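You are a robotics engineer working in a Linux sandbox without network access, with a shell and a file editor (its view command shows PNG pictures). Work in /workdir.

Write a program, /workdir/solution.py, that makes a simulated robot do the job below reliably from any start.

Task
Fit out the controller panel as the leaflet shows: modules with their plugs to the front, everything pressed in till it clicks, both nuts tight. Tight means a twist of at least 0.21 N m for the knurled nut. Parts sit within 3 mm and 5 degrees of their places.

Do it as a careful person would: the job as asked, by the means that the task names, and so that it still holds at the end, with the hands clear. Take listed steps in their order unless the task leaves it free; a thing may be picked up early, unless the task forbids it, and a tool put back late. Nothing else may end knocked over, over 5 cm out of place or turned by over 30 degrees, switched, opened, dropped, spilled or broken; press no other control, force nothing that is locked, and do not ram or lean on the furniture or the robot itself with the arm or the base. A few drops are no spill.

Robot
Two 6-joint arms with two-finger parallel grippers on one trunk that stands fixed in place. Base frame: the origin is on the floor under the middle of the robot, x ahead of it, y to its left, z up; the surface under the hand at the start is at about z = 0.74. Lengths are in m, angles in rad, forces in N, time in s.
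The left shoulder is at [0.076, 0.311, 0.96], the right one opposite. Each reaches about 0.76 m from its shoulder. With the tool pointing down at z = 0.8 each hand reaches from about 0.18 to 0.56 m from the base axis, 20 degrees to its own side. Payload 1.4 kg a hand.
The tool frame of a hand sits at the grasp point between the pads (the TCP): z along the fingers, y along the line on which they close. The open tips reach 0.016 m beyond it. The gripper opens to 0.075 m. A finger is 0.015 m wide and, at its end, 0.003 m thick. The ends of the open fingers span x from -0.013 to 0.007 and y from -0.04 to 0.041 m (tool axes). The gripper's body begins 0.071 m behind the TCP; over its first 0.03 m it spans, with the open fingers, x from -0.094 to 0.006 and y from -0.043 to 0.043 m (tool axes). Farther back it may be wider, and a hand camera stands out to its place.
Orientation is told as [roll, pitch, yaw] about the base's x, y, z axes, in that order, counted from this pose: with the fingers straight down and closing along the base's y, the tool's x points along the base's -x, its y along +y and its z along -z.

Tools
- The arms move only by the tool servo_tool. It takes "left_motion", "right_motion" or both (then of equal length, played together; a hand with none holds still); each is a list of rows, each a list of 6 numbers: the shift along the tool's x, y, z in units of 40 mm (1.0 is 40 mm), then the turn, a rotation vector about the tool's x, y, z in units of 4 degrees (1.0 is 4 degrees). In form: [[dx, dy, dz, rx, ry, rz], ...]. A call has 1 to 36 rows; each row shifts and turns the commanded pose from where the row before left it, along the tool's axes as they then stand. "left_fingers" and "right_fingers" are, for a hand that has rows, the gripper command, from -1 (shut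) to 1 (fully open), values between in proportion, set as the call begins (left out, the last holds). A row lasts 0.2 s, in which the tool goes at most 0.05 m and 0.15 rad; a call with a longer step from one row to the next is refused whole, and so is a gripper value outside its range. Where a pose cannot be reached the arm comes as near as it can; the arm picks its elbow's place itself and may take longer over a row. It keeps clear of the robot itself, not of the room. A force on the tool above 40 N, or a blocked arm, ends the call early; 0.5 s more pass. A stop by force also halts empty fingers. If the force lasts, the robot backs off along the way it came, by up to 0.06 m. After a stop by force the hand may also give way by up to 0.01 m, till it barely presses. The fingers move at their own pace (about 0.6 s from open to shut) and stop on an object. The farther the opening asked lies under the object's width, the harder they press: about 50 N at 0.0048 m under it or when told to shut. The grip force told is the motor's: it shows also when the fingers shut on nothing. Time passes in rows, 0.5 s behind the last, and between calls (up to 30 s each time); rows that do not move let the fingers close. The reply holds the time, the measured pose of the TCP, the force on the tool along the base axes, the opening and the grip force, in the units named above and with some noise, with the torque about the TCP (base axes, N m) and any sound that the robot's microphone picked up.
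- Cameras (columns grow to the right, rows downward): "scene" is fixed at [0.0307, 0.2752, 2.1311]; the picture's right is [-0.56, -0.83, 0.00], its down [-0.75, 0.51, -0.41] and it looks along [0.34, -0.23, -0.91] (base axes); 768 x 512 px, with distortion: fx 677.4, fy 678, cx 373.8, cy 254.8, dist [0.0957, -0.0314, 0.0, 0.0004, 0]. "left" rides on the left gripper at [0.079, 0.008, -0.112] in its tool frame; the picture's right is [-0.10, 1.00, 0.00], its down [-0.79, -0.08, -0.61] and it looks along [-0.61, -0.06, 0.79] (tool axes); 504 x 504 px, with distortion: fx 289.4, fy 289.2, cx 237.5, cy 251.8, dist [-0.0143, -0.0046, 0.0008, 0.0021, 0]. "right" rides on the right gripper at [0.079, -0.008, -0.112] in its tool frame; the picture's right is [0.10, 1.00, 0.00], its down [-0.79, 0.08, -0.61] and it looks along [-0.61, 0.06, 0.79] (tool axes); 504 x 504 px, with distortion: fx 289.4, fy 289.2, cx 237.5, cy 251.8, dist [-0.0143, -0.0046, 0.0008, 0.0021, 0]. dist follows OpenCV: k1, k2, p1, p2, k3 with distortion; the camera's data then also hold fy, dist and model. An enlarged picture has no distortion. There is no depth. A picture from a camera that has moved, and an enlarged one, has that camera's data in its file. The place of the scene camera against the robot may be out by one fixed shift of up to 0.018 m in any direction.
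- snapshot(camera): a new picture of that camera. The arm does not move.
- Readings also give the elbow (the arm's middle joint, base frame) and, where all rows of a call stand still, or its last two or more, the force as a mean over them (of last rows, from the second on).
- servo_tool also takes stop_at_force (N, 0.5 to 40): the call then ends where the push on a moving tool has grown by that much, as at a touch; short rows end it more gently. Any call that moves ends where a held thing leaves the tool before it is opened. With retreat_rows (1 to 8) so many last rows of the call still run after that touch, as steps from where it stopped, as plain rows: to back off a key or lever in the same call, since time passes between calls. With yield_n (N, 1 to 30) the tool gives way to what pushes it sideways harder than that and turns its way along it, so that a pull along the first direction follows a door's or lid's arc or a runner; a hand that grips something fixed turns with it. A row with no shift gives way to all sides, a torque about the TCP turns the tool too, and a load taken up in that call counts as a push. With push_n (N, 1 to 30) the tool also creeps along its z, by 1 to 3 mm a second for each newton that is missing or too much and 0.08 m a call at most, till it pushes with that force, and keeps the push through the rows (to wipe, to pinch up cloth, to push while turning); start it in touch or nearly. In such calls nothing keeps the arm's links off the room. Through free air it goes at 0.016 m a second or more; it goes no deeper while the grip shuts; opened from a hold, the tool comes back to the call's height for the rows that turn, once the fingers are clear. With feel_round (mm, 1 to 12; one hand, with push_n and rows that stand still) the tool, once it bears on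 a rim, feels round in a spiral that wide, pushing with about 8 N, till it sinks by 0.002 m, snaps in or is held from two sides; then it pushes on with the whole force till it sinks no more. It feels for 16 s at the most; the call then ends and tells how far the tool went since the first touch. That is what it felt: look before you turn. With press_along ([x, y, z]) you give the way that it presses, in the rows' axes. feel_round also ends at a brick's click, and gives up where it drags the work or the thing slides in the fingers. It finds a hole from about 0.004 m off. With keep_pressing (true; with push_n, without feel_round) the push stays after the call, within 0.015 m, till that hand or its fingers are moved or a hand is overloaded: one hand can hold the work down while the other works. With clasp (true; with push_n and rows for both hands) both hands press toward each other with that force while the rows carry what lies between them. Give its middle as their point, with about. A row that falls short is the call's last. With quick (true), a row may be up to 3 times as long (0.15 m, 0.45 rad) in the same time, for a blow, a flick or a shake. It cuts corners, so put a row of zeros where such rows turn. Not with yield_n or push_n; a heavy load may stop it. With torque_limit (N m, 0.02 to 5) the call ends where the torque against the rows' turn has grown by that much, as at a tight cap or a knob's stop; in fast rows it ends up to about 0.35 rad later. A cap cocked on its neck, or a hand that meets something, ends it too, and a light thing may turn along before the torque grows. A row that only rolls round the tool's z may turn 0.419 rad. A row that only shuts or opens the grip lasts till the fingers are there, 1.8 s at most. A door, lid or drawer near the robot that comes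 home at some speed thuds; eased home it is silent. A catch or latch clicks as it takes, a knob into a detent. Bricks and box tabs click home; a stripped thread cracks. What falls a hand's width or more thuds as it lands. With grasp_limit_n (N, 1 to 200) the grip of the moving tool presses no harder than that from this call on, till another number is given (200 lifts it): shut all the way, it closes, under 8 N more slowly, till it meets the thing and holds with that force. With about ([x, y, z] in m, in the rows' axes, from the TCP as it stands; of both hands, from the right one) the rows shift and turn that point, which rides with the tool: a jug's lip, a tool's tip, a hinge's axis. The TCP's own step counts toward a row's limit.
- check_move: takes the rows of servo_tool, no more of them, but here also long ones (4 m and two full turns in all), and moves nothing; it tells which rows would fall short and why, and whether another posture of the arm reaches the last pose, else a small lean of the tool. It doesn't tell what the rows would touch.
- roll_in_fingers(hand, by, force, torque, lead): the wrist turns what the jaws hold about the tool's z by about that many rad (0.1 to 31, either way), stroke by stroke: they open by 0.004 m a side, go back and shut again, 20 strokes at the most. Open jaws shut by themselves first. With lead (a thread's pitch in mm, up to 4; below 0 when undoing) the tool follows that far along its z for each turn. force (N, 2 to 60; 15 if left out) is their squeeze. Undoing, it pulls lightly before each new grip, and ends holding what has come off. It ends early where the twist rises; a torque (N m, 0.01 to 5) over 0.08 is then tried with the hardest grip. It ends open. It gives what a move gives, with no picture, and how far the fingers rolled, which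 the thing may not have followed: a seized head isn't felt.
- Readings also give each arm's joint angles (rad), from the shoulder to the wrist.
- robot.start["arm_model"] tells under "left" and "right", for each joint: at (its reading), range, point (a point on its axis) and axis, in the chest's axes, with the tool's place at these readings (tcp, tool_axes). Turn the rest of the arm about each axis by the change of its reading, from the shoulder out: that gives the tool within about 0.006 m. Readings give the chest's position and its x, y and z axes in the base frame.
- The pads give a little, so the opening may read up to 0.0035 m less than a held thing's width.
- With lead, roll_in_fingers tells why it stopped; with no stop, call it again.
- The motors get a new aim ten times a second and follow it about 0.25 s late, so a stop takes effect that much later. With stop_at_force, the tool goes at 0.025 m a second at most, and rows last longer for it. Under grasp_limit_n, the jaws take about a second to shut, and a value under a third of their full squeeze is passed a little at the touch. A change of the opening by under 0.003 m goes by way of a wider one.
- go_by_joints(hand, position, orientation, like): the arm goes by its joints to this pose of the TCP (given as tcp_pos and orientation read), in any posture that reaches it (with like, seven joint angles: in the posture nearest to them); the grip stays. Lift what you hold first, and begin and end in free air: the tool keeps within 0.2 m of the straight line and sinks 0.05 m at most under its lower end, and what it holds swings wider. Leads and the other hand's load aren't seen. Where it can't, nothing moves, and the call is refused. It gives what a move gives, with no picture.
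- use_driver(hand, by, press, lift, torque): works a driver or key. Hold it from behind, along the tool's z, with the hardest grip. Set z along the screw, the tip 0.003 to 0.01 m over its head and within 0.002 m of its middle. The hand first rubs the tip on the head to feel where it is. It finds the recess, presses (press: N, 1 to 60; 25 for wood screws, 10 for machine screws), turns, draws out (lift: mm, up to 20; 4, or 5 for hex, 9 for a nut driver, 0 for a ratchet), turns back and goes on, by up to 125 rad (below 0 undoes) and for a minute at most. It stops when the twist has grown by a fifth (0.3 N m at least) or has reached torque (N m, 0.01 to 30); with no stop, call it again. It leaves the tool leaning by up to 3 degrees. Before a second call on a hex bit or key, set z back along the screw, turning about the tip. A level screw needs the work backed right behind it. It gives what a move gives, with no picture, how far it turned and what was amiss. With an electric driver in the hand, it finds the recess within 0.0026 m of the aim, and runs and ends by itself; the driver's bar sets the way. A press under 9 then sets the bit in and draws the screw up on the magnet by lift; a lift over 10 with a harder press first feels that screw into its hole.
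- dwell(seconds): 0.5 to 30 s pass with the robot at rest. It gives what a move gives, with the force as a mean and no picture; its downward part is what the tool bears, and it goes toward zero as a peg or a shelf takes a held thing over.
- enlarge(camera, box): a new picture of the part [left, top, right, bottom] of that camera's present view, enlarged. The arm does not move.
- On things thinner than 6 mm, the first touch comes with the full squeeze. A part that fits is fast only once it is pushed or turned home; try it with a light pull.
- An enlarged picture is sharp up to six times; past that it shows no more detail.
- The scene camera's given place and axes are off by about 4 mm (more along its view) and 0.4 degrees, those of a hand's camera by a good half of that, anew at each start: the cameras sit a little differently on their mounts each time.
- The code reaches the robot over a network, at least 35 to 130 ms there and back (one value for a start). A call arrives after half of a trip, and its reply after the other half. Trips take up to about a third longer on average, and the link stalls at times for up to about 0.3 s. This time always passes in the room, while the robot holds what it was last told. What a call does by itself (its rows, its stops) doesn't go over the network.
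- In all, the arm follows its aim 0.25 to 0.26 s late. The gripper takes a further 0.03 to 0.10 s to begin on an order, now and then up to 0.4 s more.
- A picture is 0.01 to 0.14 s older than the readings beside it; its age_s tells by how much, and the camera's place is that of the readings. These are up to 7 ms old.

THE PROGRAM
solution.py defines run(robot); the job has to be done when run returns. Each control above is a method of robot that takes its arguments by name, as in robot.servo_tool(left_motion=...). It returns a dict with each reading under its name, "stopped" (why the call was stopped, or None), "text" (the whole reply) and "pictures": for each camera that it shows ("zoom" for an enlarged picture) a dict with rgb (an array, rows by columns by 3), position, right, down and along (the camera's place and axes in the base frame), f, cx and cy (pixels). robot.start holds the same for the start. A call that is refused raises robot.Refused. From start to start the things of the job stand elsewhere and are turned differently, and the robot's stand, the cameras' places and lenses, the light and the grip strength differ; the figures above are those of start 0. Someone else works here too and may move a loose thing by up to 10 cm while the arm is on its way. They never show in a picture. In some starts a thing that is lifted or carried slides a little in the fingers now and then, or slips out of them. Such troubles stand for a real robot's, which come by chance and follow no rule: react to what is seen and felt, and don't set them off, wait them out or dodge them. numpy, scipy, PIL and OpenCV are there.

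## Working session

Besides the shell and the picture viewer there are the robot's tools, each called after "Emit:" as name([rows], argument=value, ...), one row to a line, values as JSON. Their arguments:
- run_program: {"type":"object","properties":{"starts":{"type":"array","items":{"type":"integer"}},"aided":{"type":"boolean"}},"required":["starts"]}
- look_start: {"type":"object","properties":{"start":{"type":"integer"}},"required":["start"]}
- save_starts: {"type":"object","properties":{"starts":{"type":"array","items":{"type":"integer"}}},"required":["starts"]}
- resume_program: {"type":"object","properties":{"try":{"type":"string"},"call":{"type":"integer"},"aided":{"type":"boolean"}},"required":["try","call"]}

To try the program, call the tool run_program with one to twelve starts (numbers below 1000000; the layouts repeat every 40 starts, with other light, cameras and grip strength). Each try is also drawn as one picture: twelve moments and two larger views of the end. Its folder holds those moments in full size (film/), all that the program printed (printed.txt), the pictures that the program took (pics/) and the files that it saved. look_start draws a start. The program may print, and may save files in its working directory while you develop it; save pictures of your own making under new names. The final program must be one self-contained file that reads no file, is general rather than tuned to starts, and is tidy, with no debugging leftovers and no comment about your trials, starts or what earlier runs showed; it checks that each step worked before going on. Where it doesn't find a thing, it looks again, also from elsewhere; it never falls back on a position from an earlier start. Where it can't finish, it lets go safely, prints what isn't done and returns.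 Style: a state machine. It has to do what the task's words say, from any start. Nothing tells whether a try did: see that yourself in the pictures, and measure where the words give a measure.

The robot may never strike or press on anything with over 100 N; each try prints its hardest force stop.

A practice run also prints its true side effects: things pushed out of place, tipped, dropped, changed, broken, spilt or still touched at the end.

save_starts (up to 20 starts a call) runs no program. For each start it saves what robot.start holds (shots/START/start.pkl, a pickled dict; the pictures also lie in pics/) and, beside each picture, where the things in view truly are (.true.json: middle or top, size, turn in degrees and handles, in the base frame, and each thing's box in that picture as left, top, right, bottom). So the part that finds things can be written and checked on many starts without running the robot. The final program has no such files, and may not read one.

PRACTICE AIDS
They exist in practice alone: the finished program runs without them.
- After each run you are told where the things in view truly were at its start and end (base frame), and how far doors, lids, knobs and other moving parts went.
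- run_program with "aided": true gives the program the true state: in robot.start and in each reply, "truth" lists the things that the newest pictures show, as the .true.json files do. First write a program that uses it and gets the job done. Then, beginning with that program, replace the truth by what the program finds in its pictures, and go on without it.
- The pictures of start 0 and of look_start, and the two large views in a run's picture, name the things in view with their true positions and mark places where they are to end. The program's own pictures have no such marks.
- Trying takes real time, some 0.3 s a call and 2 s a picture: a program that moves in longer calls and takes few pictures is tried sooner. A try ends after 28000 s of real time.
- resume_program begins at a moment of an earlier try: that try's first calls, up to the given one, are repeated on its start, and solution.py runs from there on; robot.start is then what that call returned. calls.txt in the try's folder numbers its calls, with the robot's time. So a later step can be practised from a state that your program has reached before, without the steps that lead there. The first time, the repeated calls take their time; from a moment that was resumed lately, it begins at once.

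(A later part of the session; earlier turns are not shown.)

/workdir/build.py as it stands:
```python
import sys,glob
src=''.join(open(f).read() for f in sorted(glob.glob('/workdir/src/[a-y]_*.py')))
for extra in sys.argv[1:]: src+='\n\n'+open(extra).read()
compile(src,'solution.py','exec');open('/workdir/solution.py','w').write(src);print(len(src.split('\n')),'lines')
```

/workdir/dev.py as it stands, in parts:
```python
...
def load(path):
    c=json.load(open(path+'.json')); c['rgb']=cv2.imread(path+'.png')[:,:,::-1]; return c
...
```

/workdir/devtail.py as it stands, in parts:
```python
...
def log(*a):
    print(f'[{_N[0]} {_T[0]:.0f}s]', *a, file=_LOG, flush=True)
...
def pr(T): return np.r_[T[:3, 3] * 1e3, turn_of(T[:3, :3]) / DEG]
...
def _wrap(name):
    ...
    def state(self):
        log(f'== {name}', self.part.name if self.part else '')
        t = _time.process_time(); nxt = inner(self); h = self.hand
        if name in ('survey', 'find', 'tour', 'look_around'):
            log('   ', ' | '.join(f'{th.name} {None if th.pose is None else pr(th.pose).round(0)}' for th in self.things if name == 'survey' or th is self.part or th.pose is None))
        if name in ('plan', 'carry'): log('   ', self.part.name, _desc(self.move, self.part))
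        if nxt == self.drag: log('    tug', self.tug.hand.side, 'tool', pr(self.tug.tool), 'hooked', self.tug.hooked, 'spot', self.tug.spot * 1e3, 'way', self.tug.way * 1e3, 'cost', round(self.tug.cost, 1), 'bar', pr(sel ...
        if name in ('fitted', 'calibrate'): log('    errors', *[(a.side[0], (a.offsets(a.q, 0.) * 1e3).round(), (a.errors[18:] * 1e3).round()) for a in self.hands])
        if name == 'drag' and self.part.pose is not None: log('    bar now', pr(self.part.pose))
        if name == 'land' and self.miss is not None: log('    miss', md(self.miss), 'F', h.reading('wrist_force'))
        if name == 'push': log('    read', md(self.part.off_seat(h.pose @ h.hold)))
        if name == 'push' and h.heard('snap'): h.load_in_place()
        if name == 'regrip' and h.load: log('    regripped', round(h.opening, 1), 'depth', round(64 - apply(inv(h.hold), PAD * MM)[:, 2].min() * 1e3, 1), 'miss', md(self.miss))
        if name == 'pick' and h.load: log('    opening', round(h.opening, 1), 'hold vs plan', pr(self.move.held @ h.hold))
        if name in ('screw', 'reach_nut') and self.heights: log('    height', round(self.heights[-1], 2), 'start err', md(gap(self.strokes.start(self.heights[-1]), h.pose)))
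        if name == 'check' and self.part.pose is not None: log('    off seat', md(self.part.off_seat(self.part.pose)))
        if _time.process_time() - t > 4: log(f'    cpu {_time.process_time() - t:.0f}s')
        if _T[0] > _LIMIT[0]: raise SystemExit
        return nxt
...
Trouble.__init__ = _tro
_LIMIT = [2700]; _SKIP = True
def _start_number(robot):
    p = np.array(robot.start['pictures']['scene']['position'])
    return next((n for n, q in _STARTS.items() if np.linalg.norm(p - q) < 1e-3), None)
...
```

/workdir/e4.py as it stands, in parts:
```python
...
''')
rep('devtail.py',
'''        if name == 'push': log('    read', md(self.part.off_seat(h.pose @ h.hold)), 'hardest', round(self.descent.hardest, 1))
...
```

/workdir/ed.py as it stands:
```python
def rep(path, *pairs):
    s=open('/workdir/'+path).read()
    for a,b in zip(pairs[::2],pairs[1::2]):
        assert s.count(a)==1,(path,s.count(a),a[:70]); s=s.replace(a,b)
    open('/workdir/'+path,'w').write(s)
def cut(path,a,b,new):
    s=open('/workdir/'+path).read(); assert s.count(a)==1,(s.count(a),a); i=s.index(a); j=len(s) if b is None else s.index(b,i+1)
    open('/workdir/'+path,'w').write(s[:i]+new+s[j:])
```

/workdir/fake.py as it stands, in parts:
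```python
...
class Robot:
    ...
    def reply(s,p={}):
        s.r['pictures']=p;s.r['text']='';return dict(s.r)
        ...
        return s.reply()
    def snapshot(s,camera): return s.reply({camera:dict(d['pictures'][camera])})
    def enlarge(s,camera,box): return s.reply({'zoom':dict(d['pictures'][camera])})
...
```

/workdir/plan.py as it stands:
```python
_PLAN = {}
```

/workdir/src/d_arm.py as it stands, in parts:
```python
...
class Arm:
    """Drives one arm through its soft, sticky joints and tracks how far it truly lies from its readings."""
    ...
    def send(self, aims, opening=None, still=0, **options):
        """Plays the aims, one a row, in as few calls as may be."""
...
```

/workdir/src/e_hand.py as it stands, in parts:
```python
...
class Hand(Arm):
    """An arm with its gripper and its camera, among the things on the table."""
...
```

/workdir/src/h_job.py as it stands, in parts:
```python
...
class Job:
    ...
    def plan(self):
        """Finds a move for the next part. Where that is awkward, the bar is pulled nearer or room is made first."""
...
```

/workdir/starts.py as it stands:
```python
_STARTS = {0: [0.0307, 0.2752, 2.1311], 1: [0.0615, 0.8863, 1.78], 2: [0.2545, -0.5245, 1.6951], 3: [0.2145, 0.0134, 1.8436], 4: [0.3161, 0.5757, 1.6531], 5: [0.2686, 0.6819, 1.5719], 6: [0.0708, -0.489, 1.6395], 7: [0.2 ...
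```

```bash
cd /workdir && for f in runs/01[1-8]_start*/log.txt; do awk -v f=$f '/== /{s=$0} /TROUBLE the part slipped/{print f, s}' $f; done | cut -c6-100
```

```text
013_start11/log.txt [652 1047s] == hover steel bar
013_start8/log.txt [104 151s] == pick blue module
013_start9/log.txt [55 81s] == pick white module
013_start9/log.txt [97 141s] == hover white module
016_start11/log.txt [72 128s] == pick brass nut
016_start18/log.txt [55 98s] == hover steel bar
018_start1/log.txt [731 1238s] == hover brass nut
018_start11/log.txt [689 1176s] == pick brass nut
018_start12/log.txt [144 343s] == hover white module
018_start12/log.txt [321 767s] == pick red module
018_start8/log.txt [163 221s] == pick red module
018_start8/log.txt [650 1075s] == pick brass nut
```

```bash
cd /workdir && cat >> devtail.py <<'EOF'
# ---- deliberate drops (practice only)
_DROPPED = set(); _STATE = [None, None]
_hsend = Hand.send
def _ds(self, aims, opening=None, still=0, **k):
    job, state = _STATE; aims = np.array(aims).reshape(-1, 6)
    if self.load and job is not None and _DROPS and _start_number(job.robot) in _DROPS and id(self.load) not in _DROPPED and len(aims) > 3:
        rng = np.random.default_rng(_start_number(job.robot) * 100 + job.parts.index(self.load) + _SEED)
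        where = 'pick' if rng.random() < .45 else 'later'
        if state == 'pick' and where == 'pick' or state in ('hover', 'set_down'):
            _DROPPED.add(id(self.load)); n = max(1, int(len(aims) * (rng.uniform(.4, 1) if state == 'pick' else rng.uniform(.15, .6))))
            Arm.send(self, aims[:n]); log('    DROP', self.load.name, state, pr(self.pose @ self.hold))
            Arm.send(self, aims[n - 1], self.opening + 3.5, still=1)
            return _hsend(self, aims[n - 1], 0, still=3)
    return _hsend(self, aims, opening, still, **k)
Hand.send = _ds
EOF
python - <<'EOF'
from ed import *
rep('devtail.py', '''        log(f'== {name}', self.part.name if self.part else '')
''', '''        log(f'== {name}', self.part.name if self.part else ''); _STATE[:] = self, name
''')
open('/workdir/plan.py','w').write('''_A = [0, 1, 2, 5, 6, 7]; _R = list(range(10, 17)); _B = [17, 18, 19]
_PLAN = {2: _A, 3: _A, 6: _A, 10: _A, 15: _R, 17: _R, 18: _R, 19: _R, 0: _B, 5: _B, 9: _B, 13: _B}
_DROPS = set(_PLAN); _SEED = 0
''')
EOF
sed -i 's/^_LIMIT = \[2700\]/_LIMIT = [1500]/' devtail.py; python build.py starts.py plan.py devtail.py && timeout 500 python fake.py 2>&1 | tail -5; tail -3 /tmp/fake/log.txt | cut -c1-200
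```

```text
2775 lines

        ~~~~~~~^^^^^^^^^^^^
AttributeError: 'Robot' object has no attribute 'go_by_joints'


        ~~~~~~~^^^^^^^^^^^^
AttributeError: 'Robot' object has no attribute 'go_by_joints'
```

```bash
cd /workdir && python - <<'EOF'
from ed import *
rep('fake.py', "    def snapshot(s,camera)", "    def go_by_joints(s,**k): return s.reply()\n    def snapshot(s,camera)")
EOF
timeout 500 python fake.py 2>&1 | tail -5; tail -3 /tmp/fake/log.txt | cut -c1-200; grep -c "==" /tmp/fake/log.txt; grep "==" /tmp/fake/log.txt | awk '{print $4}' | sort | uniq -c | tr '\n' ' '
```

```text
The panel is fitted out.
[501 366s] !!!! GIVING UP on brass nut
[503 369s] == choose brass nut
[503 369s] == finish brass nut

[501 366s] !!!! GIVING UP on brass nut
[503 369s] == choose brass nut
[503 369s] == finish brass nut
170
     10 approach       1 calibrate      37 choose       3 drag      27 find       4 finish       1 inspect      13 look_around      10 pick      35 plan       1 survey      28 tour 
```

Emit:
run_program(starts=[0,5,9,13,2,3,6,10,15,17,18,19])

```text
start 0: the program ran to its end; ended at 779 s after 348 calls; force stops 0; side effects: none; picture: runs/019_start0/film.png
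truly, at the start (base frame, m): hold-down bar middle [0.667, -0.255, 0.754], turned -88.0 degrees; power module middle [0.552, 0.254, 0.772], turned -73.0 degrees; processor module middle [0.749, 0.301, 0.772], turned -110.0 degrees; safety module middle [0.672, 0.421, 0.772], turned -97.0 degrees; input module middle [0.653, 0.296, 0.772], turned -75.0 degrees; output module middle [0.612, 0.355, 0.772], turned -103.0 degrees; terminal plug middle [0.48, 0.363, 0.754], turned -90.0 degrees; terminal plug middle [0.48, 0.287, 0.754], turned -90.0 degrees; terminal plug middle [0.48, 0.401, 0.754], turned -90.0 degrees; terminal plug middle [0.48, 0.325, 0.754], turned -90.0 degrees; terminal plug middle [0.48, 0.249, 0.754], turned -90.0 degrees; plug-in relay middle [0.459, -0.154, 0.76], turned -67.0 degrees; plug-in relay middle [0.382, -0.127, 0.76], turned -108.0 degrees; plug-in relay middle [0.455, -0.246, 0.76], turned -84.0 degrees; plug-in relay middle [0.4, -0.228, 0.76], turned -112.0 degrees; blade fuse middle [0.565, -0.225, 0.759], turned -90.0 degrees
truly, at the end (base frame, m): hold-down bar middle [0.526, 0.08, 0.798], turned -90.0 degrees; power module middle [0.552, 0.254, 0.772], turned -73.0 degrees; processor module middle [0.749, 0.301, 0.772], turned -110.0 degrees; safety module middle [0.672, 0.421, 0.772], turned -97.0 degrees; input module middle [0.653, 0.296, 0.772], turned -75.0 degrees; output module middle [0.612, 0.355, 0.772], turned -103.0 degrees; terminal plug middle [0.48, 0.363, 0.754], turned -90.0 degrees; terminal plug middle [0.48, 0.287, 0.754], turned -90.0 degrees; terminal plug middle [0.48, 0.401, 0.754], turned -90.0 degrees; terminal plug middle [0.48, 0.325, 0.754], turned -90.0 degrees; terminal plug middle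 [0.48, 0.249, 0.754], turned -90.0 degrees; plug-in relay middle [0.459, -0.154, 0.76], turned -67.0 degrees; plug-in relay middle [0.382, -0.127, 0.76], turned -108.0 degrees; plug-in relay middle [0.455, -0.246, 0.76], turned -84.0 degrees; plug-in relay middle [0.4, -0.228, 0.76], turned -112.0 degrees; blade fuse middle [0.565, -0.225, 0.759], turned -90.0 degrees
hover: the part slipped out of the fingers
pick: the part slipped out of the fingers
screw: stopped in row 15 (left hand): the held thing left the tool; the commanded pose is now the measured one
A nut stands a twist that reads 0.57 N m.
pick: the part slipped out of the fingers
A nut stands a twist that reads 0.67 N m.
The panel is fitted out.

start 5: the program ran to its end; ended at 944 s after 489 calls; force stops 0; side effects: none; picture: runs/019_start5/film.png
truly, at the start (base frame, m): hold-down bar middle [0.667, -0.255, 0.754], turned -87.0 degrees; power module middle [0.557, 0.247, 0.772], turned -106.0 degrees; processor module middle [0.659, 0.318, 0.772], turned -86.0 degrees; safety module middle [0.579, 0.42, 0.772], turned -51.0 degrees; input module middle [0.648, 0.234, 0.772], turned -93.0 degrees; output module middle [0.563, 0.31, 0.772], turned -98.0 degrees; terminal plug middle [0.48, 0.363, 0.754], turned -90.0 degrees; terminal plug middle [0.48, 0.287, 0.754], turned -90.0 degrees; terminal plug middle [0.48, 0.401, 0.754], turned -90.0 degrees; terminal plug middle [0.48, 0.325, 0.754], turned -90.0 degrees; terminal plug middle [0.48, 0.249, 0.754], turned -90.0 degrees; plug-in relay middle [0.455, -0.176, 0.76], turned -74.0 degrees; plug-in relay middle [0.418, -0.13, 0.76], turned -104.0 degrees; plug-in relay middle [0.44, -0.264, 0.76], turned -86.0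 degrees; plug-in relay middle [0.393, -0.215, 0.76], turned -89.0 degrees; blade fuse middle [0.565, -0.225, 0.759], turned -90.0 degrees
truly, at the end (base frame, m): hold-down bar middle [0.526, 0.081, 0.798], turned -90.0 degrees; power module middle [0.557, 0.247, 0.772], turned -106.0 degrees; processor module middle [0.659, 0.318, 0.772], turned -86.0 degrees; safety module middle [0.579, 0.42, 0.772], turned -51.0 degrees; input module middle [0.648, 0.234, 0.772], turned -93.0 degrees; output module middle [0.563, 0.31, 0.772], turned -98.0 degrees; terminal plug middle [0.48, 0.363, 0.754], turned -90.0 degrees; terminal plug middle [0.48, 0.287, 0.754], turned -90.0 degrees; terminal plug middle [0.48, 0.401, 0.754], turned -90.0 degrees; terminal plug middle [0.48, 0.325, 0.754], turned -90.0 degrees; terminal plug middle [0.48, 0.249, 0.754], turned -90.0 degrees; plug-in relay middle [0.455, -0.176, 0.76], turned -74.0 degrees; plug-in relay middle [0.418, -0.13, 0.76], turned -104.0 degrees; plug-in relay middle [0.44, -0.264, 0.76], turned -86.0 degrees; plug-in relay middle [0.393, -0.215, 0.76], turned -89.0 degrees; blade fuse middle [0.565, -0.225, 0.759], turned -90.0 degrees
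hover: the part slipped out of the fingers
pick: the part slipped out of the fingers
A nut stands a twist that reads 0.60 N m.
land: the part slipped out of the fingers
gave up on brass nut
The panel is fitted out.

start 9: the program ran to its end; ended at 921 s after 426 calls; force stops 1, the hardest at 40 N; side effects: none; picture: runs/019_start9/film.png
truly, at the start (base frame, m): hold-down bar middle [0.663, -0.273, 0.754], turned -94.0 degrees; power module middle [0.581, 0.237, 0.772], turned -83.0 degrees; processor module middle [0.784, 0.317, 0.772], turned -116.0 degrees; safety module middle [0.644, 0.416, 0.772], turned -47.0 degrees; input module middle [0.745, 0.241, 0.772], turned -117.0 degrees; output module middle [0.561, 0.343, 0.772], turned -101.0 degrees; terminal plug middle [0.48, 0.363, 0.754], turned -90.0 degrees; terminal plug middle [0.48, 0.287, 0.754], turned -90.0 degrees; terminal plug middle [0.48, 0.401, 0.754], turned -90.0 degrees; terminal plug middle [0.48, 0.325, 0.754], turned -90.0 degrees; terminal plug middle [0.48, 0.249, 0.754], turned -90.0 degrees; plug-in relay middle [0.436, -0.117, 0.76], turned -108.0 degrees; plug-in relay middle [0.507, -0.221, 0.76], turned -70.0 degrees; plug-in relay middle [0.441, -0.302, 0.76], turned -83.0 degrees; plug-in relay middle [0.589, -0.386, 0.76], turned -113.0 degrees; blade fuse middle [0.565, -0.225, 0.759], turned -90.0 degrees
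truly, at the end (base frame, m): hold-down bar middle [0.614, -0.232, 0.744], turned -107.0 degrees; power module middle [0.581, 0.237, 0.772], turned -83.0 degrees; processor module middle [0.784, 0.317, 0.772], turned -116.0 degrees; safety module middle [0.644, 0.416, 0.772], turned -47.0 degrees; input module middle [0.745, 0.241, 0.772], turned -117.0 degrees; output module middle [0.561, 0.343, 0.772], turned -101.0 degrees; terminal plug middle [0.48, 0.363, 0.754], turned -90.0 degrees; terminal plug middle [0.48, 0.287, 0.754], turned -90.0 degrees; terminal plug middle [0.48, 0.401, 0.754], turned -90.0 degrees; terminal plug middle [0.48, 0.325, 0.754], turned -90.0 degrees; terminal plug middle [0.48, 0.249, 0.754], turned -90.0 degrees; plug-in relay middle [0.436, -0.117, 0.76], turned -108.0 degrees; plug-in relay middle [0.507, -0.221, 0.76], turned -70.0 degrees; plug-in relay middle [0.441, -0.302, 0.76], turned -83.0 degrees; plug-in relay middle [0.589, -0.386, 0.76], turned -113.0 degrees; blade fuse middle [0.565, -0.226, 0.759], turned -91.0 degrees
pick: stopped in row 1 (right hand): the force on the tool passed its limit at 40 N (the readings are from after the stop); the commanded pose is now the measured one
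pick: the part slipped out of the fingers
gave up on tin bar
pick: the part slipped out of the fingers
A nut stands a twist that reads 0.67 N m.
hover: the part slipped out of the fingers
screw: out of reach
A nut stands a twist that reads 0.64 N m.
The panel is fitted out.

start 13: the program ran to its end; ended at 1488 s after 838 calls; force stops 0; side effects: none; picture: runs/019_start13/film.png
truly, at the start (base frame, m): hold-down bar middle [0.667, -0.271, 0.754], turned -87.0 degrees; power module middle [0.564, 0.254, 0.772], turned -110.0 degrees; processor module middle [0.668, 0.356, 0.772], turned -76.0 degrees; safety module middle [0.571, 0.382, 0.772], turned -120.0 degrees; input module middle [0.69, 0.268, 0.772], turned -104.0 degrees; output module middle [0.569, 0.317, 0.772], turned -93.0 degrees; terminal plug middle [0.48, 0.363, 0.754], turned -90.0 degrees; terminal plug middle [0.48, 0.287, 0.754], turned -90.0 degrees; terminal plug middle [0.48, 0.401, 0.754], turned -90.0 degrees; terminal plug middle [0.48, 0.325, 0.754], turned -90.0 degrees; terminal plug middle [0.48, 0.249, 0.754], turned -90.0 degrees; plug-in relay middle [0.5, -0.176, 0.76], turned -60.0 degrees; plug-in relay middle [0.491, -0.223, 0.76], turned -104.0 degrees; plug-in relay middle [0.427, -0.269, 0.76], turned -99.0 degrees; plug-in relay middle [0.525, -0.314, 0.76], turned -50.0 degrees; blade fuse middle [0.565, -0.225, 0.759], turned -90.0 degrees
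truly, at the end (base frame, m): hold-down bar middle [0.527, 0.081, 0.798], turned -90.0 degrees; power module middle [0.564, 0.254, 0.772], turned -110.0 degrees; processor module middle [0.668, 0.356, 0.772], turned -76.0 degrees; safety module middle [0.571, 0.382, 0.772], turned -120.0 degrees; input module middle [0.69, 0.268, 0.772], turned -104.0 degrees; output module middle [0.569, 0.317, 0.772], turned -93.0 degrees; terminal plug middle [0.48, 0.363, 0.754], turned -90.0 degrees; terminal plug middle [0.48, 0.287, 0.754], turned -90.0 degrees; terminal plug middle [0.48, 0.401, 0.754], turned -90.0 degrees; terminal plug middle [0.48, 0.325, 0.754], turned -90.0 degrees; terminal plug middle [0.48, 0.249, 0.754], turned -90.0 degrees; plug-in relay middle [0.5, -0.176, 0.76], turned -60.0 degrees; plug-in relay middle [0.491, -0.223, 0.76], turned -105.0 degrees; plug-in relay middle [0.427, -0.269, 0.76], turned -99.0 degrees; plug-in relay middle [0.512, -0.252, 0.751], turned 74.0 degrees; blade fuse middle [0.565, -0.225, 0.759], turned -90.0 degrees
hover: the part slipped out of the fingers
set_down: the part slipped out of the fingers
screw: stopped in row 7 (left hand): the held thing left the tool; the commanded pose is now the measured one
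screw: stopped in row 13 (left hand): the held thing left the tool; the commanded pose is now the measured one
A nut stands a twist that reads 0.64 N m.
pick: the part slipped out of the fingers
screw: out of reach
gave up on brass nut
The panel is fitted out.

start 2: the program ran to its end; ended at 1035 s after 655 calls; force stops 0; side effects: none; picture: runs/019_start2/film.png
truly, at the start (base frame, m): hold-down bar middle [0.669, -0.234, 0.754], turned -87.0 degrees; power module middle [0.577, 0.242, 0.772], turned -72.0 degrees; processor module middle [0.744, 0.321, 0.772], turned -55.0 degrees; safety module middle [0.582, 0.425, 0.772], turned -124.0 degrees; input module middle [0.653, 0.306, 0.772], turned -99.0 degrees; output module middle [0.566, 0.333, 0.772], turned -100.0 degrees; terminal plug middle [0.48, 0.363, 0.754], turned -90.0 degrees; terminal plug middle [0.48, 0.287, 0.754], turned -90.0 degrees; terminal plug middle [0.48, 0.401, 0.754], turned -90.0 degrees; terminal plug middle [0.48, 0.325, 0.754], turned -90.0 degrees; terminal plug middle [0.48, 0.249, 0.754], turned -90.0 degrees; plug-in relay middle [0.386, -0.144, 0.76], turned -97.0 degrees; plug-in relay middle [0.498, -0.247, 0.76], turned -85.0 degrees; plug-in relay middle [0.486, -0.295, 0.76], turned -64.0 degrees; plug-in relay middle [0.371, -0.24, 0.76], turned -54.0 degrees; blade fuse middle [0.565, -0.225, 0.759], turned -90.0 degrees
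truly, at the end (base frame, m): hold-down bar middle [0.669, -0.234, 0.754], turned -87.0 degrees; power module middle [0.617, 0.093, 0.78], turned -90.0 degrees; processor module middle [0.617, 0.061, 0.779], turned -90.0 degrees; safety module middle [0.617, 0.03, 0.779], turned -90.0 degrees; input module middle [0.653, 0.306, 0.772], turned -99.0 degrees; output module middle [0.566, 0.332, 0.772], turned -99.0 degrees; terminal plug middle [0.529, 0.366, 0.752], turned -145.0 degrees; terminal plug middle [0.605, 0.061, 0.817], turned 88.0 degrees; terminal plug middle [0.604, 0.03, 0.817], turned -90.0 degrees; terminal plug middle [0.481, 0.325, 0.754], turned -90.0 degrees; terminal plug middle [0.48, 0.249, 0.754], turned -90.0 degrees; plug-in relay middle [0.386, -0.144, 0.76], turned -97.0 degrees; plug-in relay middle [0.498, -0.247, 0.76], turned -85.0 degrees; plug-in relay middle [0.486, -0.295, 0.76], turned -64.0 degrees; plug-in relay middle [0.371, -0.24, 0.76], turned -54.0 degrees; blade fuse middle [0.565, -0.225, 0.759], turned -90.0 degrees
hover: the part slipped out of the fingers
hover: the part slipped out of the fingers
pick: the part slipped out of the fingers
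hover: the part slipped out of the fingers
gave up on grey plug
hover: the part slipped out of the fingers
pick: the part slipped out of the fingers
The panel is fitted out.

start 3: the program ran to its end; ended at 589 s after 404 calls; force stops 0; side effects: none; picture: runs/019_start3/film.png
truly, at the start (base frame, m): hold-down bar middle [0.678, -0.272, 0.754], turned -79.0 degrees; power module middle [0.587, 0.26, 0.772], turned -81.0 degrees; processor module middle [0.763, 0.285, 0.772], turned -108.0 degrees; safety module middle [0.645, 0.348, 0.772], turned -90.0 degrees; input module middle [0.679, 0.294, 0.772], turned -73.0 degrees; output module middle [0.558, 0.344, 0.772], turned -89.0 degrees; terminal plug middle [0.48, 0.363, 0.754], turned -90.0 degrees; terminal plug middle [0.48, 0.287, 0.754], turned -90.0 degrees; terminal plug middle [0.48, 0.401, 0.754], turned -90.0 degrees; terminal plug middle [0.48, 0.325, 0.754], turned -90.0 degrees; terminal plug middle [0.48, 0.249, 0.754], turned -90.0 degrees; plug-in relay middle [0.447, -0.119, 0.76], turned -132.0 degrees; plug-in relay middle [0.414, -0.23, 0.76], turned -100.0 degrees; plug-in relay middle [0.493, -0.257, 0.76], turned -119.0 degrees; plug-in relay middle [0.491, -0.367, 0.76], turned -49.0 degrees; blade fuse middle [0.565, -0.225, 0.759], turned -90.0 degrees
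truly, at the end (base frame, m): hold-down bar middle [0.678, -0.272, 0.754], turned -79.0 degrees; power module middle [0.521, 0.238, 0.766], turned 142.0 degrees; processor module middle [0.617, 0.061, 0.779], turned -90.0 degrees; safety module middle [0.617, 0.029, 0.779], turned -90.0 degrees; input module middle [0.679, 0.296, 0.772], turned -85.0 degrees; output module middle [0.554, 0.348, 0.772], turned -83.0 degrees; terminal plug middle [0.48, 0.363, 0.754], turned -90.0 degrees; terminal plug middle [0.605, 0.061, 0.816], turned -91.0 degrees; terminal plug middle [0.68, 0.194, 0.751], turned -105.0 degrees; terminal plug middle [0.48, 0.325, 0.754], turned -90.0 degrees; terminal plug middle [0.48, 0.249, 0.754], turned -90.0 degrees; plug-in relay middle [0.447, -0.119, 0.76], turned -132.0 degrees; plug-in relay middle [0.414, -0.23, 0.76], turned -100.0 degrees; plug-in relay middle [0.493, -0.257, 0.76], turned -119.0 degrees; plug-in relay middle [0.491, -0.367, 0.76], turned -49.0 degrees; blade fuse middle [0.565, -0.225, 0.759], turned -90.0 degrees
hover: the part slipped out of the fingers
pick: the part slipped out of the fingers
gave up on grey module
hover: the part slipped out of the fingers
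hover: the part slipped out of the fingers
gave up on yellow plug
The panel is fitted out.

start 6: the program ran to its end; ended at 1515 s after 807 calls; force stops 0; side effects: none; picture: runs/019_start6/film.png
truly, at the start (base frame, m): hold-down bar middle [0.643, -0.232, 0.754], turned -91.0 degrees; power module middle [0.559, 0.252, 0.772], turned -83.0 degrees; processor module middle [0.68, 0.372, 0.772], turned -87.0 degrees; safety module middle [0.574, 0.392, 0.772], turned -82.0 degrees; input module middle [0.687, 0.291, 0.772], turned -82.0 degrees; output module middle [0.586, 0.326, 0.772], turned -79.0 degrees; terminal plug middle [0.48, 0.363, 0.754], turned -90.0 degrees; terminal plug middle [0.48, 0.287, 0.754], turned -90.0 degrees; terminal plug middle [0.48, 0.401, 0.754], turned -90.0 degrees; terminal plug middle [0.48, 0.325, 0.754], turned -90.0 degrees; terminal plug middle [0.48, 0.249, 0.754], turned -90.0 degrees; plug-in relay middle [0.367, -0.109, 0.76], turned -88.0 degrees; plug-in relay middle [0.517, -0.166, 0.76], turned -79.0 degrees; plug-in relay middle [0.479, -0.241, 0.76], turned -89.0 degrees; plug-in relay middle [0.473, -0.347, 0.76], turned -92.0 degrees; blade fuse middle [0.565, -0.225, 0.759], turned -90.0 degrees
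truly, at the end (base frame, m): hold-down bar middle [0.643, -0.232, 0.754], turned -91.0 degrees; power module middle [0.617, 0.092, 0.779], turned -90.0 degrees; processor module middle [0.617, 0.061, 0.779], turned 89.0 degrees; safety module middle [0.617, 0.029, 0.779], turned -90.0 degrees; input module middle [0.687, 0.291, 0.772], turned -82.0 degrees; output module middle [0.586, 0.326, 0.772], turned -79.0 degrees; terminal plug middle [0.605, 0.093, 0.817], turned 90.0 degrees; terminal plug middle [0.365, -0.258, 0.752], turned 180.0 degrees; terminal plug middle [0.48, 0.401, 0.754], turned -90.0 degrees; terminal plug middle [0.48, 0.325, 0.754], turned -90.0 degrees; terminal plug middle [0.48, 0.249, 0.754], turned -90.0 degrees; plug-in relay middle [0.367, -0.109, 0.76], turned -88.0 degrees; plug-in relay middle [0.517, -0.166, 0.76], turned -79.0 degrees; plug-in relay middle [0.479, -0.241, 0.76], turned -89.0 degrees; plug-in relay middle [0.473, -0.347, 0.76], turned -92.0 degrees; blade fuse middle [0.565, -0.225, 0.759], turned -90.0 degrees
hover: the part slipped out of the fingers
pick: the part slipped out of the fingers
pick: the part slipped out of the fingers
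hover: the part slipped out of the fingers
dev time limit

start 10: the program ran to its end; ended at 724 s after 458 calls; force stops 0; side effects: none; picture: runs/019_start10/film.png
truly, at the start (base frame, m): hold-down bar middle [0.697, -0.254, 0.749], turned -83.0 degrees; power module middle [0.55, 0.241, 0.772], turned -108.0 degrees; processor module middle [0.69, 0.374, 0.772], turned -77.0 degrees; safety module middle [0.564, 0.387, 0.772], turned -82.0 degrees; input module middle [0.69, 0.257, 0.772], turned -69.0 degrees; output module middle [0.539, 0.323, 0.772], turned -111.0 degrees; terminal plug middle [0.48, 0.363, 0.754], turned -90.0 degrees; terminal plug middle [0.48, 0.287, 0.754], turned -90.0 degrees; terminal plug middle [0.48, 0.401, 0.754], turned -90.0 degrees; terminal plug middle [0.48, 0.325, 0.754], turned -90.0 degrees; terminal plug middle [0.48, 0.249, 0.754], turned -90.0 degrees; plug-in relay middle [0.427, -0.157, 0.76], turned -90.0 degrees; plug-in relay middle [0.387, -0.112, 0.76], turned -77.0 degrees; plug-in relay middle [0.413, -0.295, 0.76], turned -79.0 degrees; plug-in relay middle [0.46, -0.331, 0.76], turned -96.0 degrees; blade fuse middle [0.565, -0.225, 0.759], turned -90.0 degrees
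truly, at the end (base frame, m): hold-down bar middle [0.697, -0.254, 0.749], turned -83.0 degrees; power module middle [0.617, 0.094, 0.78], turned -90.0 degrees; processor module middle [0.617, 0.061, 0.779], turned -91.0 degrees; safety module middle [0.617, 0.03, 0.779], turned -90.0 degrees; input module middle [0.69, 0.257, 0.772], turned -69.0 degrees; output module middle [0.542, 0.322, 0.772], turned -110.0 degrees; terminal plug middle [0.479, 0.36, 0.758], turned -85.0 degrees; terminal plug middle [0.604, 0.061, 0.816], turned -91.0 degrees; terminal plug middle [0.602, 0.029, 0.822], turned -90.0 degrees; terminal plug middle [0.48, 0.325, 0.754], turned -90.0 degrees; terminal plug middle [0.48, 0.249, 0.754], turned -90.0 degrees; plug-in relay middle [0.427, -0.157, 0.76], turned -90.0 degrees; plug-in relay middle [0.387, -0.112, 0.76], turned -77.0 degrees; plug-in relay middle [0.413, -0.295, 0.76], turned -79.0 degrees; plug-in relay middle [0.46, -0.331, 0.76], turned -96.0 degrees; blade fuse middle [0.565, -0.225, 0.759], turned -90.0 degrees
hover: the part slipped out of the fingers
hover: the part slipped out of the fingers
pick: the part slipped out of the fingers
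pick: the part slipped out of the fingers
gave up on grey plug
pick: the part slipped out of the fingers
pick: the part slipped out of the fingers
The panel is fitted out.

start 15: the program ran to its end; ended at 974 s after 649 calls; force stops 0; side effects: none; picture: runs/019_start15/film.png
truly, at the start (base frame, m): hold-down bar middle [0.66, -0.249, 0.754], turned -90.0 degrees; power module middle [0.56, 0.255, 0.772], turned -76.0 degrees; processor module middle [0.649, 0.323, 0.772], turned -113.0 degrees; safety module middle [0.636, 0.406, 0.772], turned -112.0 degrees; input module middle [0.66, 0.249, 0.772], turned -99.0 degrees; output module middle [0.564, 0.331, 0.772], turned -99.0 degrees; terminal plug middle [0.48, 0.363, 0.754], turned -90.0 degrees; terminal plug middle [0.48, 0.287, 0.754], turned -90.0 degrees; terminal plug middle [0.48, 0.401, 0.754], turned -90.0 degrees; terminal plug middle [0.48, 0.325, 0.754], turned -90.0 degrees; terminal plug middle [0.48, 0.249, 0.754], turned -90.0 degrees; plug-in relay middle [0.433, -0.129, 0.76], turned -69.0 degrees; plug-in relay middle [0.378, -0.213, 0.76], turned -65.0 degrees; plug-in relay middle [0.485, -0.221, 0.76], turned -105.0 degrees; plug-in relay middle [0.62, -0.376, 0.76], turned -46.0 degrees; blade fuse middle [0.565, -0.225, 0.759], turned -90.0 degrees
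truly, at the end (base frame, m): hold-down bar middle [0.66, -0.249, 0.754], turned -90.0 degrees; power module middle [0.56, 0.255, 0.772], turned -76.0 degrees; processor module middle [0.649, 0.323, 0.772], turned -113.0 degrees; safety module middle [0.636, 0.406, 0.772], turned -112.0 degrees; input module middle [0.66, 0.249, 0.772], turned -99.0 degrees; output module middle [0.564, 0.331, 0.772], turned -99.0 degrees; terminal plug middle [0.48, 0.363, 0.754], turned -90.0 degrees; terminal plug middle [0.48, 0.287, 0.754], turned -90.0 degrees; terminal plug middle [0.48, 0.401, 0.754], turned -90.0 degrees; terminal plug middle [0.48, 0.325, 0.754], turned -90.0 degrees; terminal plug middle [0.48, 0.249, 0.754], turned -90.0 degrees; plug-in relay middle [0.528, 0.035, 0.775], turned 90.0 degrees; plug-in relay middle [0.527, 0.068, 0.775], turned -91.0 degrees; plug-in relay middle [0.527, 0.126, 0.774], turned -92.0 degrees; plug-in relay middle [0.527, 0.097, 0.775], turned -91.0 degrees; blade fuse middle [0.565, -0.212, 0.759], turned -139.0 degrees
hover: the part slipped out of the fingers
pick: the part slipped out of the fingers
hover: the part slipped out of the fingers
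hover: the part slipped out of the fingers
gave up on yellow fuse
hover: the part slipped out of the fingers
gave up on green fuse
pick: the part slipped out of the fingers
gave up on red fuse
The panel is fitted out.

start 17: the program ran to its end; ended at 1505 s after 852 calls; force stops 1, the hardest at 50 N; side effects: none; picture: runs/019_start17/film.png
truly, at the start (base frame, m): hold-down bar middle [0.692, -0.277, 0.749], turned -101.0 degrees; power module middle [0.574, 0.262, 0.772], turned -84.0 degrees; processor module middle [0.658, 0.337, 0.772], turned -91.0 degrees; safety module middle [0.668, 0.404, 0.772], turned -114.0 degrees; input module middle [0.654, 0.287, 0.772], turned -97.0 degrees; output module middle [0.546, 0.331, 0.772], turned -79.0 degrees; terminal plug middle [0.48, 0.363, 0.754], turned -90.0 degrees; terminal plug middle [0.48, 0.287, 0.754], turned -90.0 degrees; terminal plug middle [0.48, 0.401, 0.754], turned -90.0 degrees; terminal plug middle [0.48, 0.325, 0.754], turned -90.0 degrees; terminal plug middle [0.48, 0.249, 0.754], turned -90.0 degrees; plug-in relay middle [0.426, -0.102, 0.76], turned -68.0 degrees; plug-in relay middle [0.481, -0.234, 0.76], turned -66.0 degrees; plug-in relay middle [0.449, -0.172, 0.76], turned -53.0 degrees; plug-in relay middle [0.353, -0.233, 0.76], turned -49.0 degrees; blade fuse middle [0.565, -0.225, 0.759], turned -90.0 degrees
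truly, at the end (base frame, m): hold-down bar middle [0.692, -0.277, 0.749], turned -101.0 degrees; power module middle [0.574, 0.262, 0.772], turned -84.0 degrees; processor module middle [0.658, 0.337, 0.772], turned -91.0 degrees; safety module middle [0.668, 0.404, 0.772], turned -114.0 degrees; input module middle [0.654, 0.287, 0.772], turned -97.0 degrees; output module middle [0.546, 0.331, 0.772], turned -79.0 degrees; terminal plug middle [0.48, 0.363, 0.754], turned -90.0 degrees; terminal plug middle [0.48, 0.287, 0.754], turned -90.0 degrees; terminal plug middle [0.48, 0.401, 0.754], turned -90.0 degrees; terminal plug middle [0.48, 0.325, 0.754], turned -90.0 degrees; terminal plug middle [0.48, 0.249, 0.754], turned -90.0 degrees; plug-in relay middle [0.528, 0.036, 0.775], turned -91.0 degrees; plug-in relay middle [0.444, -0.148, 0.751], turned 87.0 degrees; plug-in relay middle [0.527, 0.126, 0.774], turned -90.0 degrees; plug-in relay middle [0.527, 0.096, 0.774], turned 90.0 degrees; blade fuse middle [0.529, -0.042, 0.769], turned -90.0 degrees
hover: the part slipped out of the fingers
hover: the part slipped out of the fingers
gave up on teal relay
pick: the part slipped out of the fingers
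pick: the part slipped out of the fingers
hover: the part slipped out of the fingers
pick: the arm was held up
recover: stopped in row 8 (right hand): the force on the tool passed its limit at 50 N (the readings are from after the stop); the commanded pose is now the measured one
dev time limit

start 18: the program ran to its end; ended at 1372 s after 812 calls; force stops 0; side effects: none; picture: runs/019_start18/film.png
truly, at the start (base frame, m): hold-down bar middle [0.712, -0.25, 0.744], turned -99.0 degrees; power module middle [0.556, 0.237, 0.772], turned -98.0 degrees; processor module middle [0.669, 0.319, 0.772], turned -90.0 degrees; safety module middle [0.573, 0.404, 0.772], turned -116.0 degrees; input module middle [0.638, 0.242, 0.772], turned -95.0 degrees; output module middle [0.589, 0.345, 0.772], turned -88.0 degrees; terminal plug middle [0.48, 0.363, 0.754], turned -90.0 degrees; terminal plug middle [0.48, 0.287, 0.754], turned -90.0 degrees; terminal plug middle [0.48, 0.401, 0.754], turned -90.0 degrees; terminal plug middle [0.48, 0.325, 0.754], turned -90.0 degrees; terminal plug middle [0.48, 0.249, 0.754], turned -90.0 degrees; plug-in relay middle [0.446, -0.067, 0.76], turned -87.0 degrees; plug-in relay middle [0.476, -0.165, 0.76], turned -60.0 degrees; plug-in relay middle [0.415, -0.234, 0.76], turned -80.0 degrees; plug-in relay middle [0.5, -0.334, 0.76], turned -98.0 degrees; blade fuse middle [0.565, -0.225, 0.759], turned -90.0 degrees
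truly, at the end (base frame, m): hold-down bar middle [0.712, -0.25, 0.744], turned -99.0 degrees; power module middle [0.556, 0.237, 0.772], turned -98.0 degrees; processor module middle [0.669, 0.319, 0.772], turned -90.0 degrees; safety module middle [0.573, 0.404, 0.772], turned -116.0 degrees; input module middle [0.638, 0.242, 0.772], turned -95.0 degrees; output module middle [0.589, 0.345, 0.772], turned -88.0 degrees; terminal plug middle [0.48, 0.363, 0.754], turned -90.0 degrees; terminal plug middle [0.48, 0.287, 0.754], turned -90.0 degrees; terminal plug middle [0.48, 0.401, 0.754], turned -90.0 degrees; terminal plug middle [0.48, 0.325, 0.754], turned -90.0 degrees; terminal plug middle [0.48, 0.249, 0.754], turned -90.0 degrees; plug-in relay middle [0.527, 0.126, 0.774], turned -90.0 degrees; plug-in relay middle [0.527, 0.066, 0.775], turned 90.0 degrees; plug-in relay middle [0.527, 0.036, 0.775], turned -90.0 degrees; plug-in relay middle [0.527, 0.097, 0.775], turned -90.0 degrees; blade fuse middle [0.36, -0.112, 0.754], turned 150.0 degrees
hover: the part slipped out of the fingers
pick: the part slipped out of the fingers
hover: the part slipped out of the fingers
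pick: the part slipped out of the fingers
hover: the part slipped out of the fingers
gave up on yellow fuse
pick: the part slipped out of the fingers
gave up on green fuse
hover: the part slipped out of the fingers
The panel is fitted out.

start 19: the program ran to its end; ended at 991 s after 684 calls; force stops 0; side effects: none; picture: runs/019_start19/film.png
truly, at the start (base frame, m): hold-down bar middle [0.708, -0.222, 0.744], turned -94.0 degrees; power module middle [0.551, 0.241, 0.772], turned -89.0 degrees; processor module middle [0.653, 0.38, 0.772], turned -97.0 degrees; safety module middle [0.694, 0.311, 0.772], turned -72.0 degrees; input module middle [0.657, 0.248, 0.772], turned -68.0 degrees; output module middle [0.592, 0.32, 0.772], turned -92.0 degrees; terminal plug middle [0.48, 0.363, 0.754], turned -90.0 degrees; terminal plug middle [0.48, 0.287, 0.754], turned -90.0 degrees; terminal plug middle [0.48, 0.401, 0.754], turned -90.0 degrees; terminal plug middle [0.48, 0.325, 0.754], turned -90.0 degrees; terminal plug middle [0.48, 0.249, 0.754], turned -90.0 degrees; plug-in relay middle [0.353, -0.053, 0.76], turned -97.0 degrees; plug-in relay middle [0.465, -0.209, 0.76], turned -131.0 degrees; plug-in relay middle [0.408, -0.284, 0.76], turned -109.0 degrees; plug-in relay middle [0.396, -0.332, 0.76], turned -84.0 degrees; blade fuse middle [0.565, -0.225, 0.759], turned -90.0 degrees
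truly, at the end (base frame, m): hold-down bar middle [0.708, -0.222, 0.744], turned -94.0 degrees; power module middle [0.551, 0.241, 0.772], turned -89.0 degrees; processor module middle [0.653, 0.38, 0.772], turned -97.0 degrees; safety module middle [0.694, 0.311, 0.772], turned -72.0 degrees; input module middle [0.657, 0.248, 0.772], turned -68.0 degrees; output module middle [0.592, 0.32, 0.772], turned -92.0 degrees; terminal plug middle [0.48, 0.363, 0.754], turned -90.0 degrees; terminal plug middle [0.48, 0.287, 0.754], turned -90.0 degrees; terminal plug middle [0.48, 0.401, 0.754], turned -90.0 degrees; terminal plug middle [0.48, 0.325, 0.754], turned -90.0 degrees; terminal plug middle [0.48, 0.249, 0.754], turned -90.0 degrees; plug-in relay middle [0.526, 0.035, 0.775], turned -90.0 degrees; plug-in relay middle [0.527, 0.099, 0.776], turned -90.0 degrees; plug-in relay middle [0.527, 0.126, 0.775], turned -91.0 degrees; plug-in relay middle [0.527, 0.068, 0.775], turned 89.0 degrees; blade fuse middle [0.564, -0.21, 0.758], turned -62.0 degrees
hover: the part slipped out of the fingers
pick: the part slipped out of the fingers
hover: the part slipped out of the fingers
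hover: the part slipped out of the fingers
gave up on yellow fuse
hover: the part slipped out of the fingers
gave up on green fuse
hover: the part slipped out of the fingers
The panel is fitted out.
```

```bash
cd /workdir && cp -r src src_019
cat seq.py; python seq.py '.' 019_start15 | cut -c1-1500
```

```text
import sys,re,glob
pat=sys.argv[1]; 
for run in sys.argv[2:]:
  for f in sorted(glob.glob(f'runs/{run}*/log.txt'),key=lambda f:int(re.search(r'start(\d+)',f)[1])):
    cur=None; out=[]
    def flush():
        if cur and re.search(pat,cur) and out: print(f.split('/')[1][4:],cur,':',' '.join(out))
    for l in open(f):
        m=re.match(r'\[(\d+) (\d+)s\] (.*)',l)
        if not m: continue
        c,t,x=m[1],m[2],m[3].strip(); x=re.sub(r'\s+',' ',x).replace('[ ','[')
        if x.startswith('=='):
            w=x.split(' ',2); st=w[1]; nm=w[2] if len(w)>2 else ''
            if st=='choose': continue
            if nm!=cur: flush(); cur=nm; out=[]
            if st in('regrip','press','push','back_off','set_down','look_around','find','fitted','pick','hover','reach_nut','tighten'): out.append({'press':'\n    PRESS','push':'PUSH','pick':'\n   pick','hover':'hov'}.get(st,st)+(f'@{c}' if st in('regrip','press','push','pick','look_around','back_off','reach_nut') else ''))
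            if st=='screw': out.append('s')
            if st=='land': out.append('.')
        elif 'heard: snap' in x: out.append('SNAP')
        elif x.startswith('TROUBLE'): out.append('!'+('blk' if 'blocked' in x else 'slip' if 'slipped' in x else 'left' if 'left the' in x else 'F40'))
        elif x.startswith('off seat'): out.append('off'+x[9:])
        elif re.match(r'(left|right) lean \d+ to',x): out.append('('+re.sub(r' tip.*skew \d+','',x).replace('left lean ','L').replace('right lean ','R').split(' cost')[0]+')')
        elif x.startswith('pressed'): out.append(x.split()[1]+x.split()[3]+'/'+x.split()[5]+'N')
        elif 'GIVING' in x: out.append('GIVEUP')
    flush()
start15 orange relay : look_around@33 
   pick@38 hov !slip 
   pick@53 hov . PUSH@66 SNAP r53/16.0N off[0.7 0.2 0.2 2.4 -0. -1. ] fitted
start15 teal relay : 
   pick@75 !slip 
   pick@87 hov . PUSH@100 SNAP r42/16.0N off[0.4 0.1 -0.2 2.1 0.2 -0.3] fitted find 
   pick@120 hov !slip find 
   pick@146 set_down 
   pick@165 hov . PUSH@179 SNAP r61/16.0N off[0.4 -0. -0.7 0.4 1.4 -0.3] fitted
start15 orange relay : 
   pick@189 hov back_off@200 hov back_off@205 set_down 
   pick@219 hov . PUSH@232 l57/16.0N SNAP l58/20.0N off[0.3 -0.1 0.9 1.5 2.7 -0.3] fitted
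start15 yellow fuse : 
   pick@244 hov !slip find find find find find find find find find find find GIVEUP
start15 green fuse : 
   pick@371 hov !slip find look_around@396 
   pick@401 hov . PUSH@415 r34/16.0N back_off@417 hov . PUSH@426 r32/16.0N r31/20.0N r31/24.0N off[-5.1 -4.5 -4.1 -1.6 1.6 0.6] 
   pick@440 
   pick@448 
   pick@456 
   pick@465 hov . PUSH@479 l40/16.0N l40/20.0N l40/24.0N off[0.4 2.2 -0.7 0.3 -0.9 0.4] 
    PRESS@489 l41/16.0N l41/20.0N off[0.4 2.2 -0.7 0.3 -0.9 0.4] look_around@498 
   pick@503 look_around@510 
   pick@515 look_around@523 
   pick@530 look_around@537 
   pick@543 
   pick@552 look_around@559 GIVEUP
start15 red fuse : 
   pick@566 look_around@573 
   pick@578 !slip find look_around@603 look_around@608 look_around@613 look_around@618 look_around@623 look_around@628 look_around@633 look_around@638 look_around@643 GIVEUP
```

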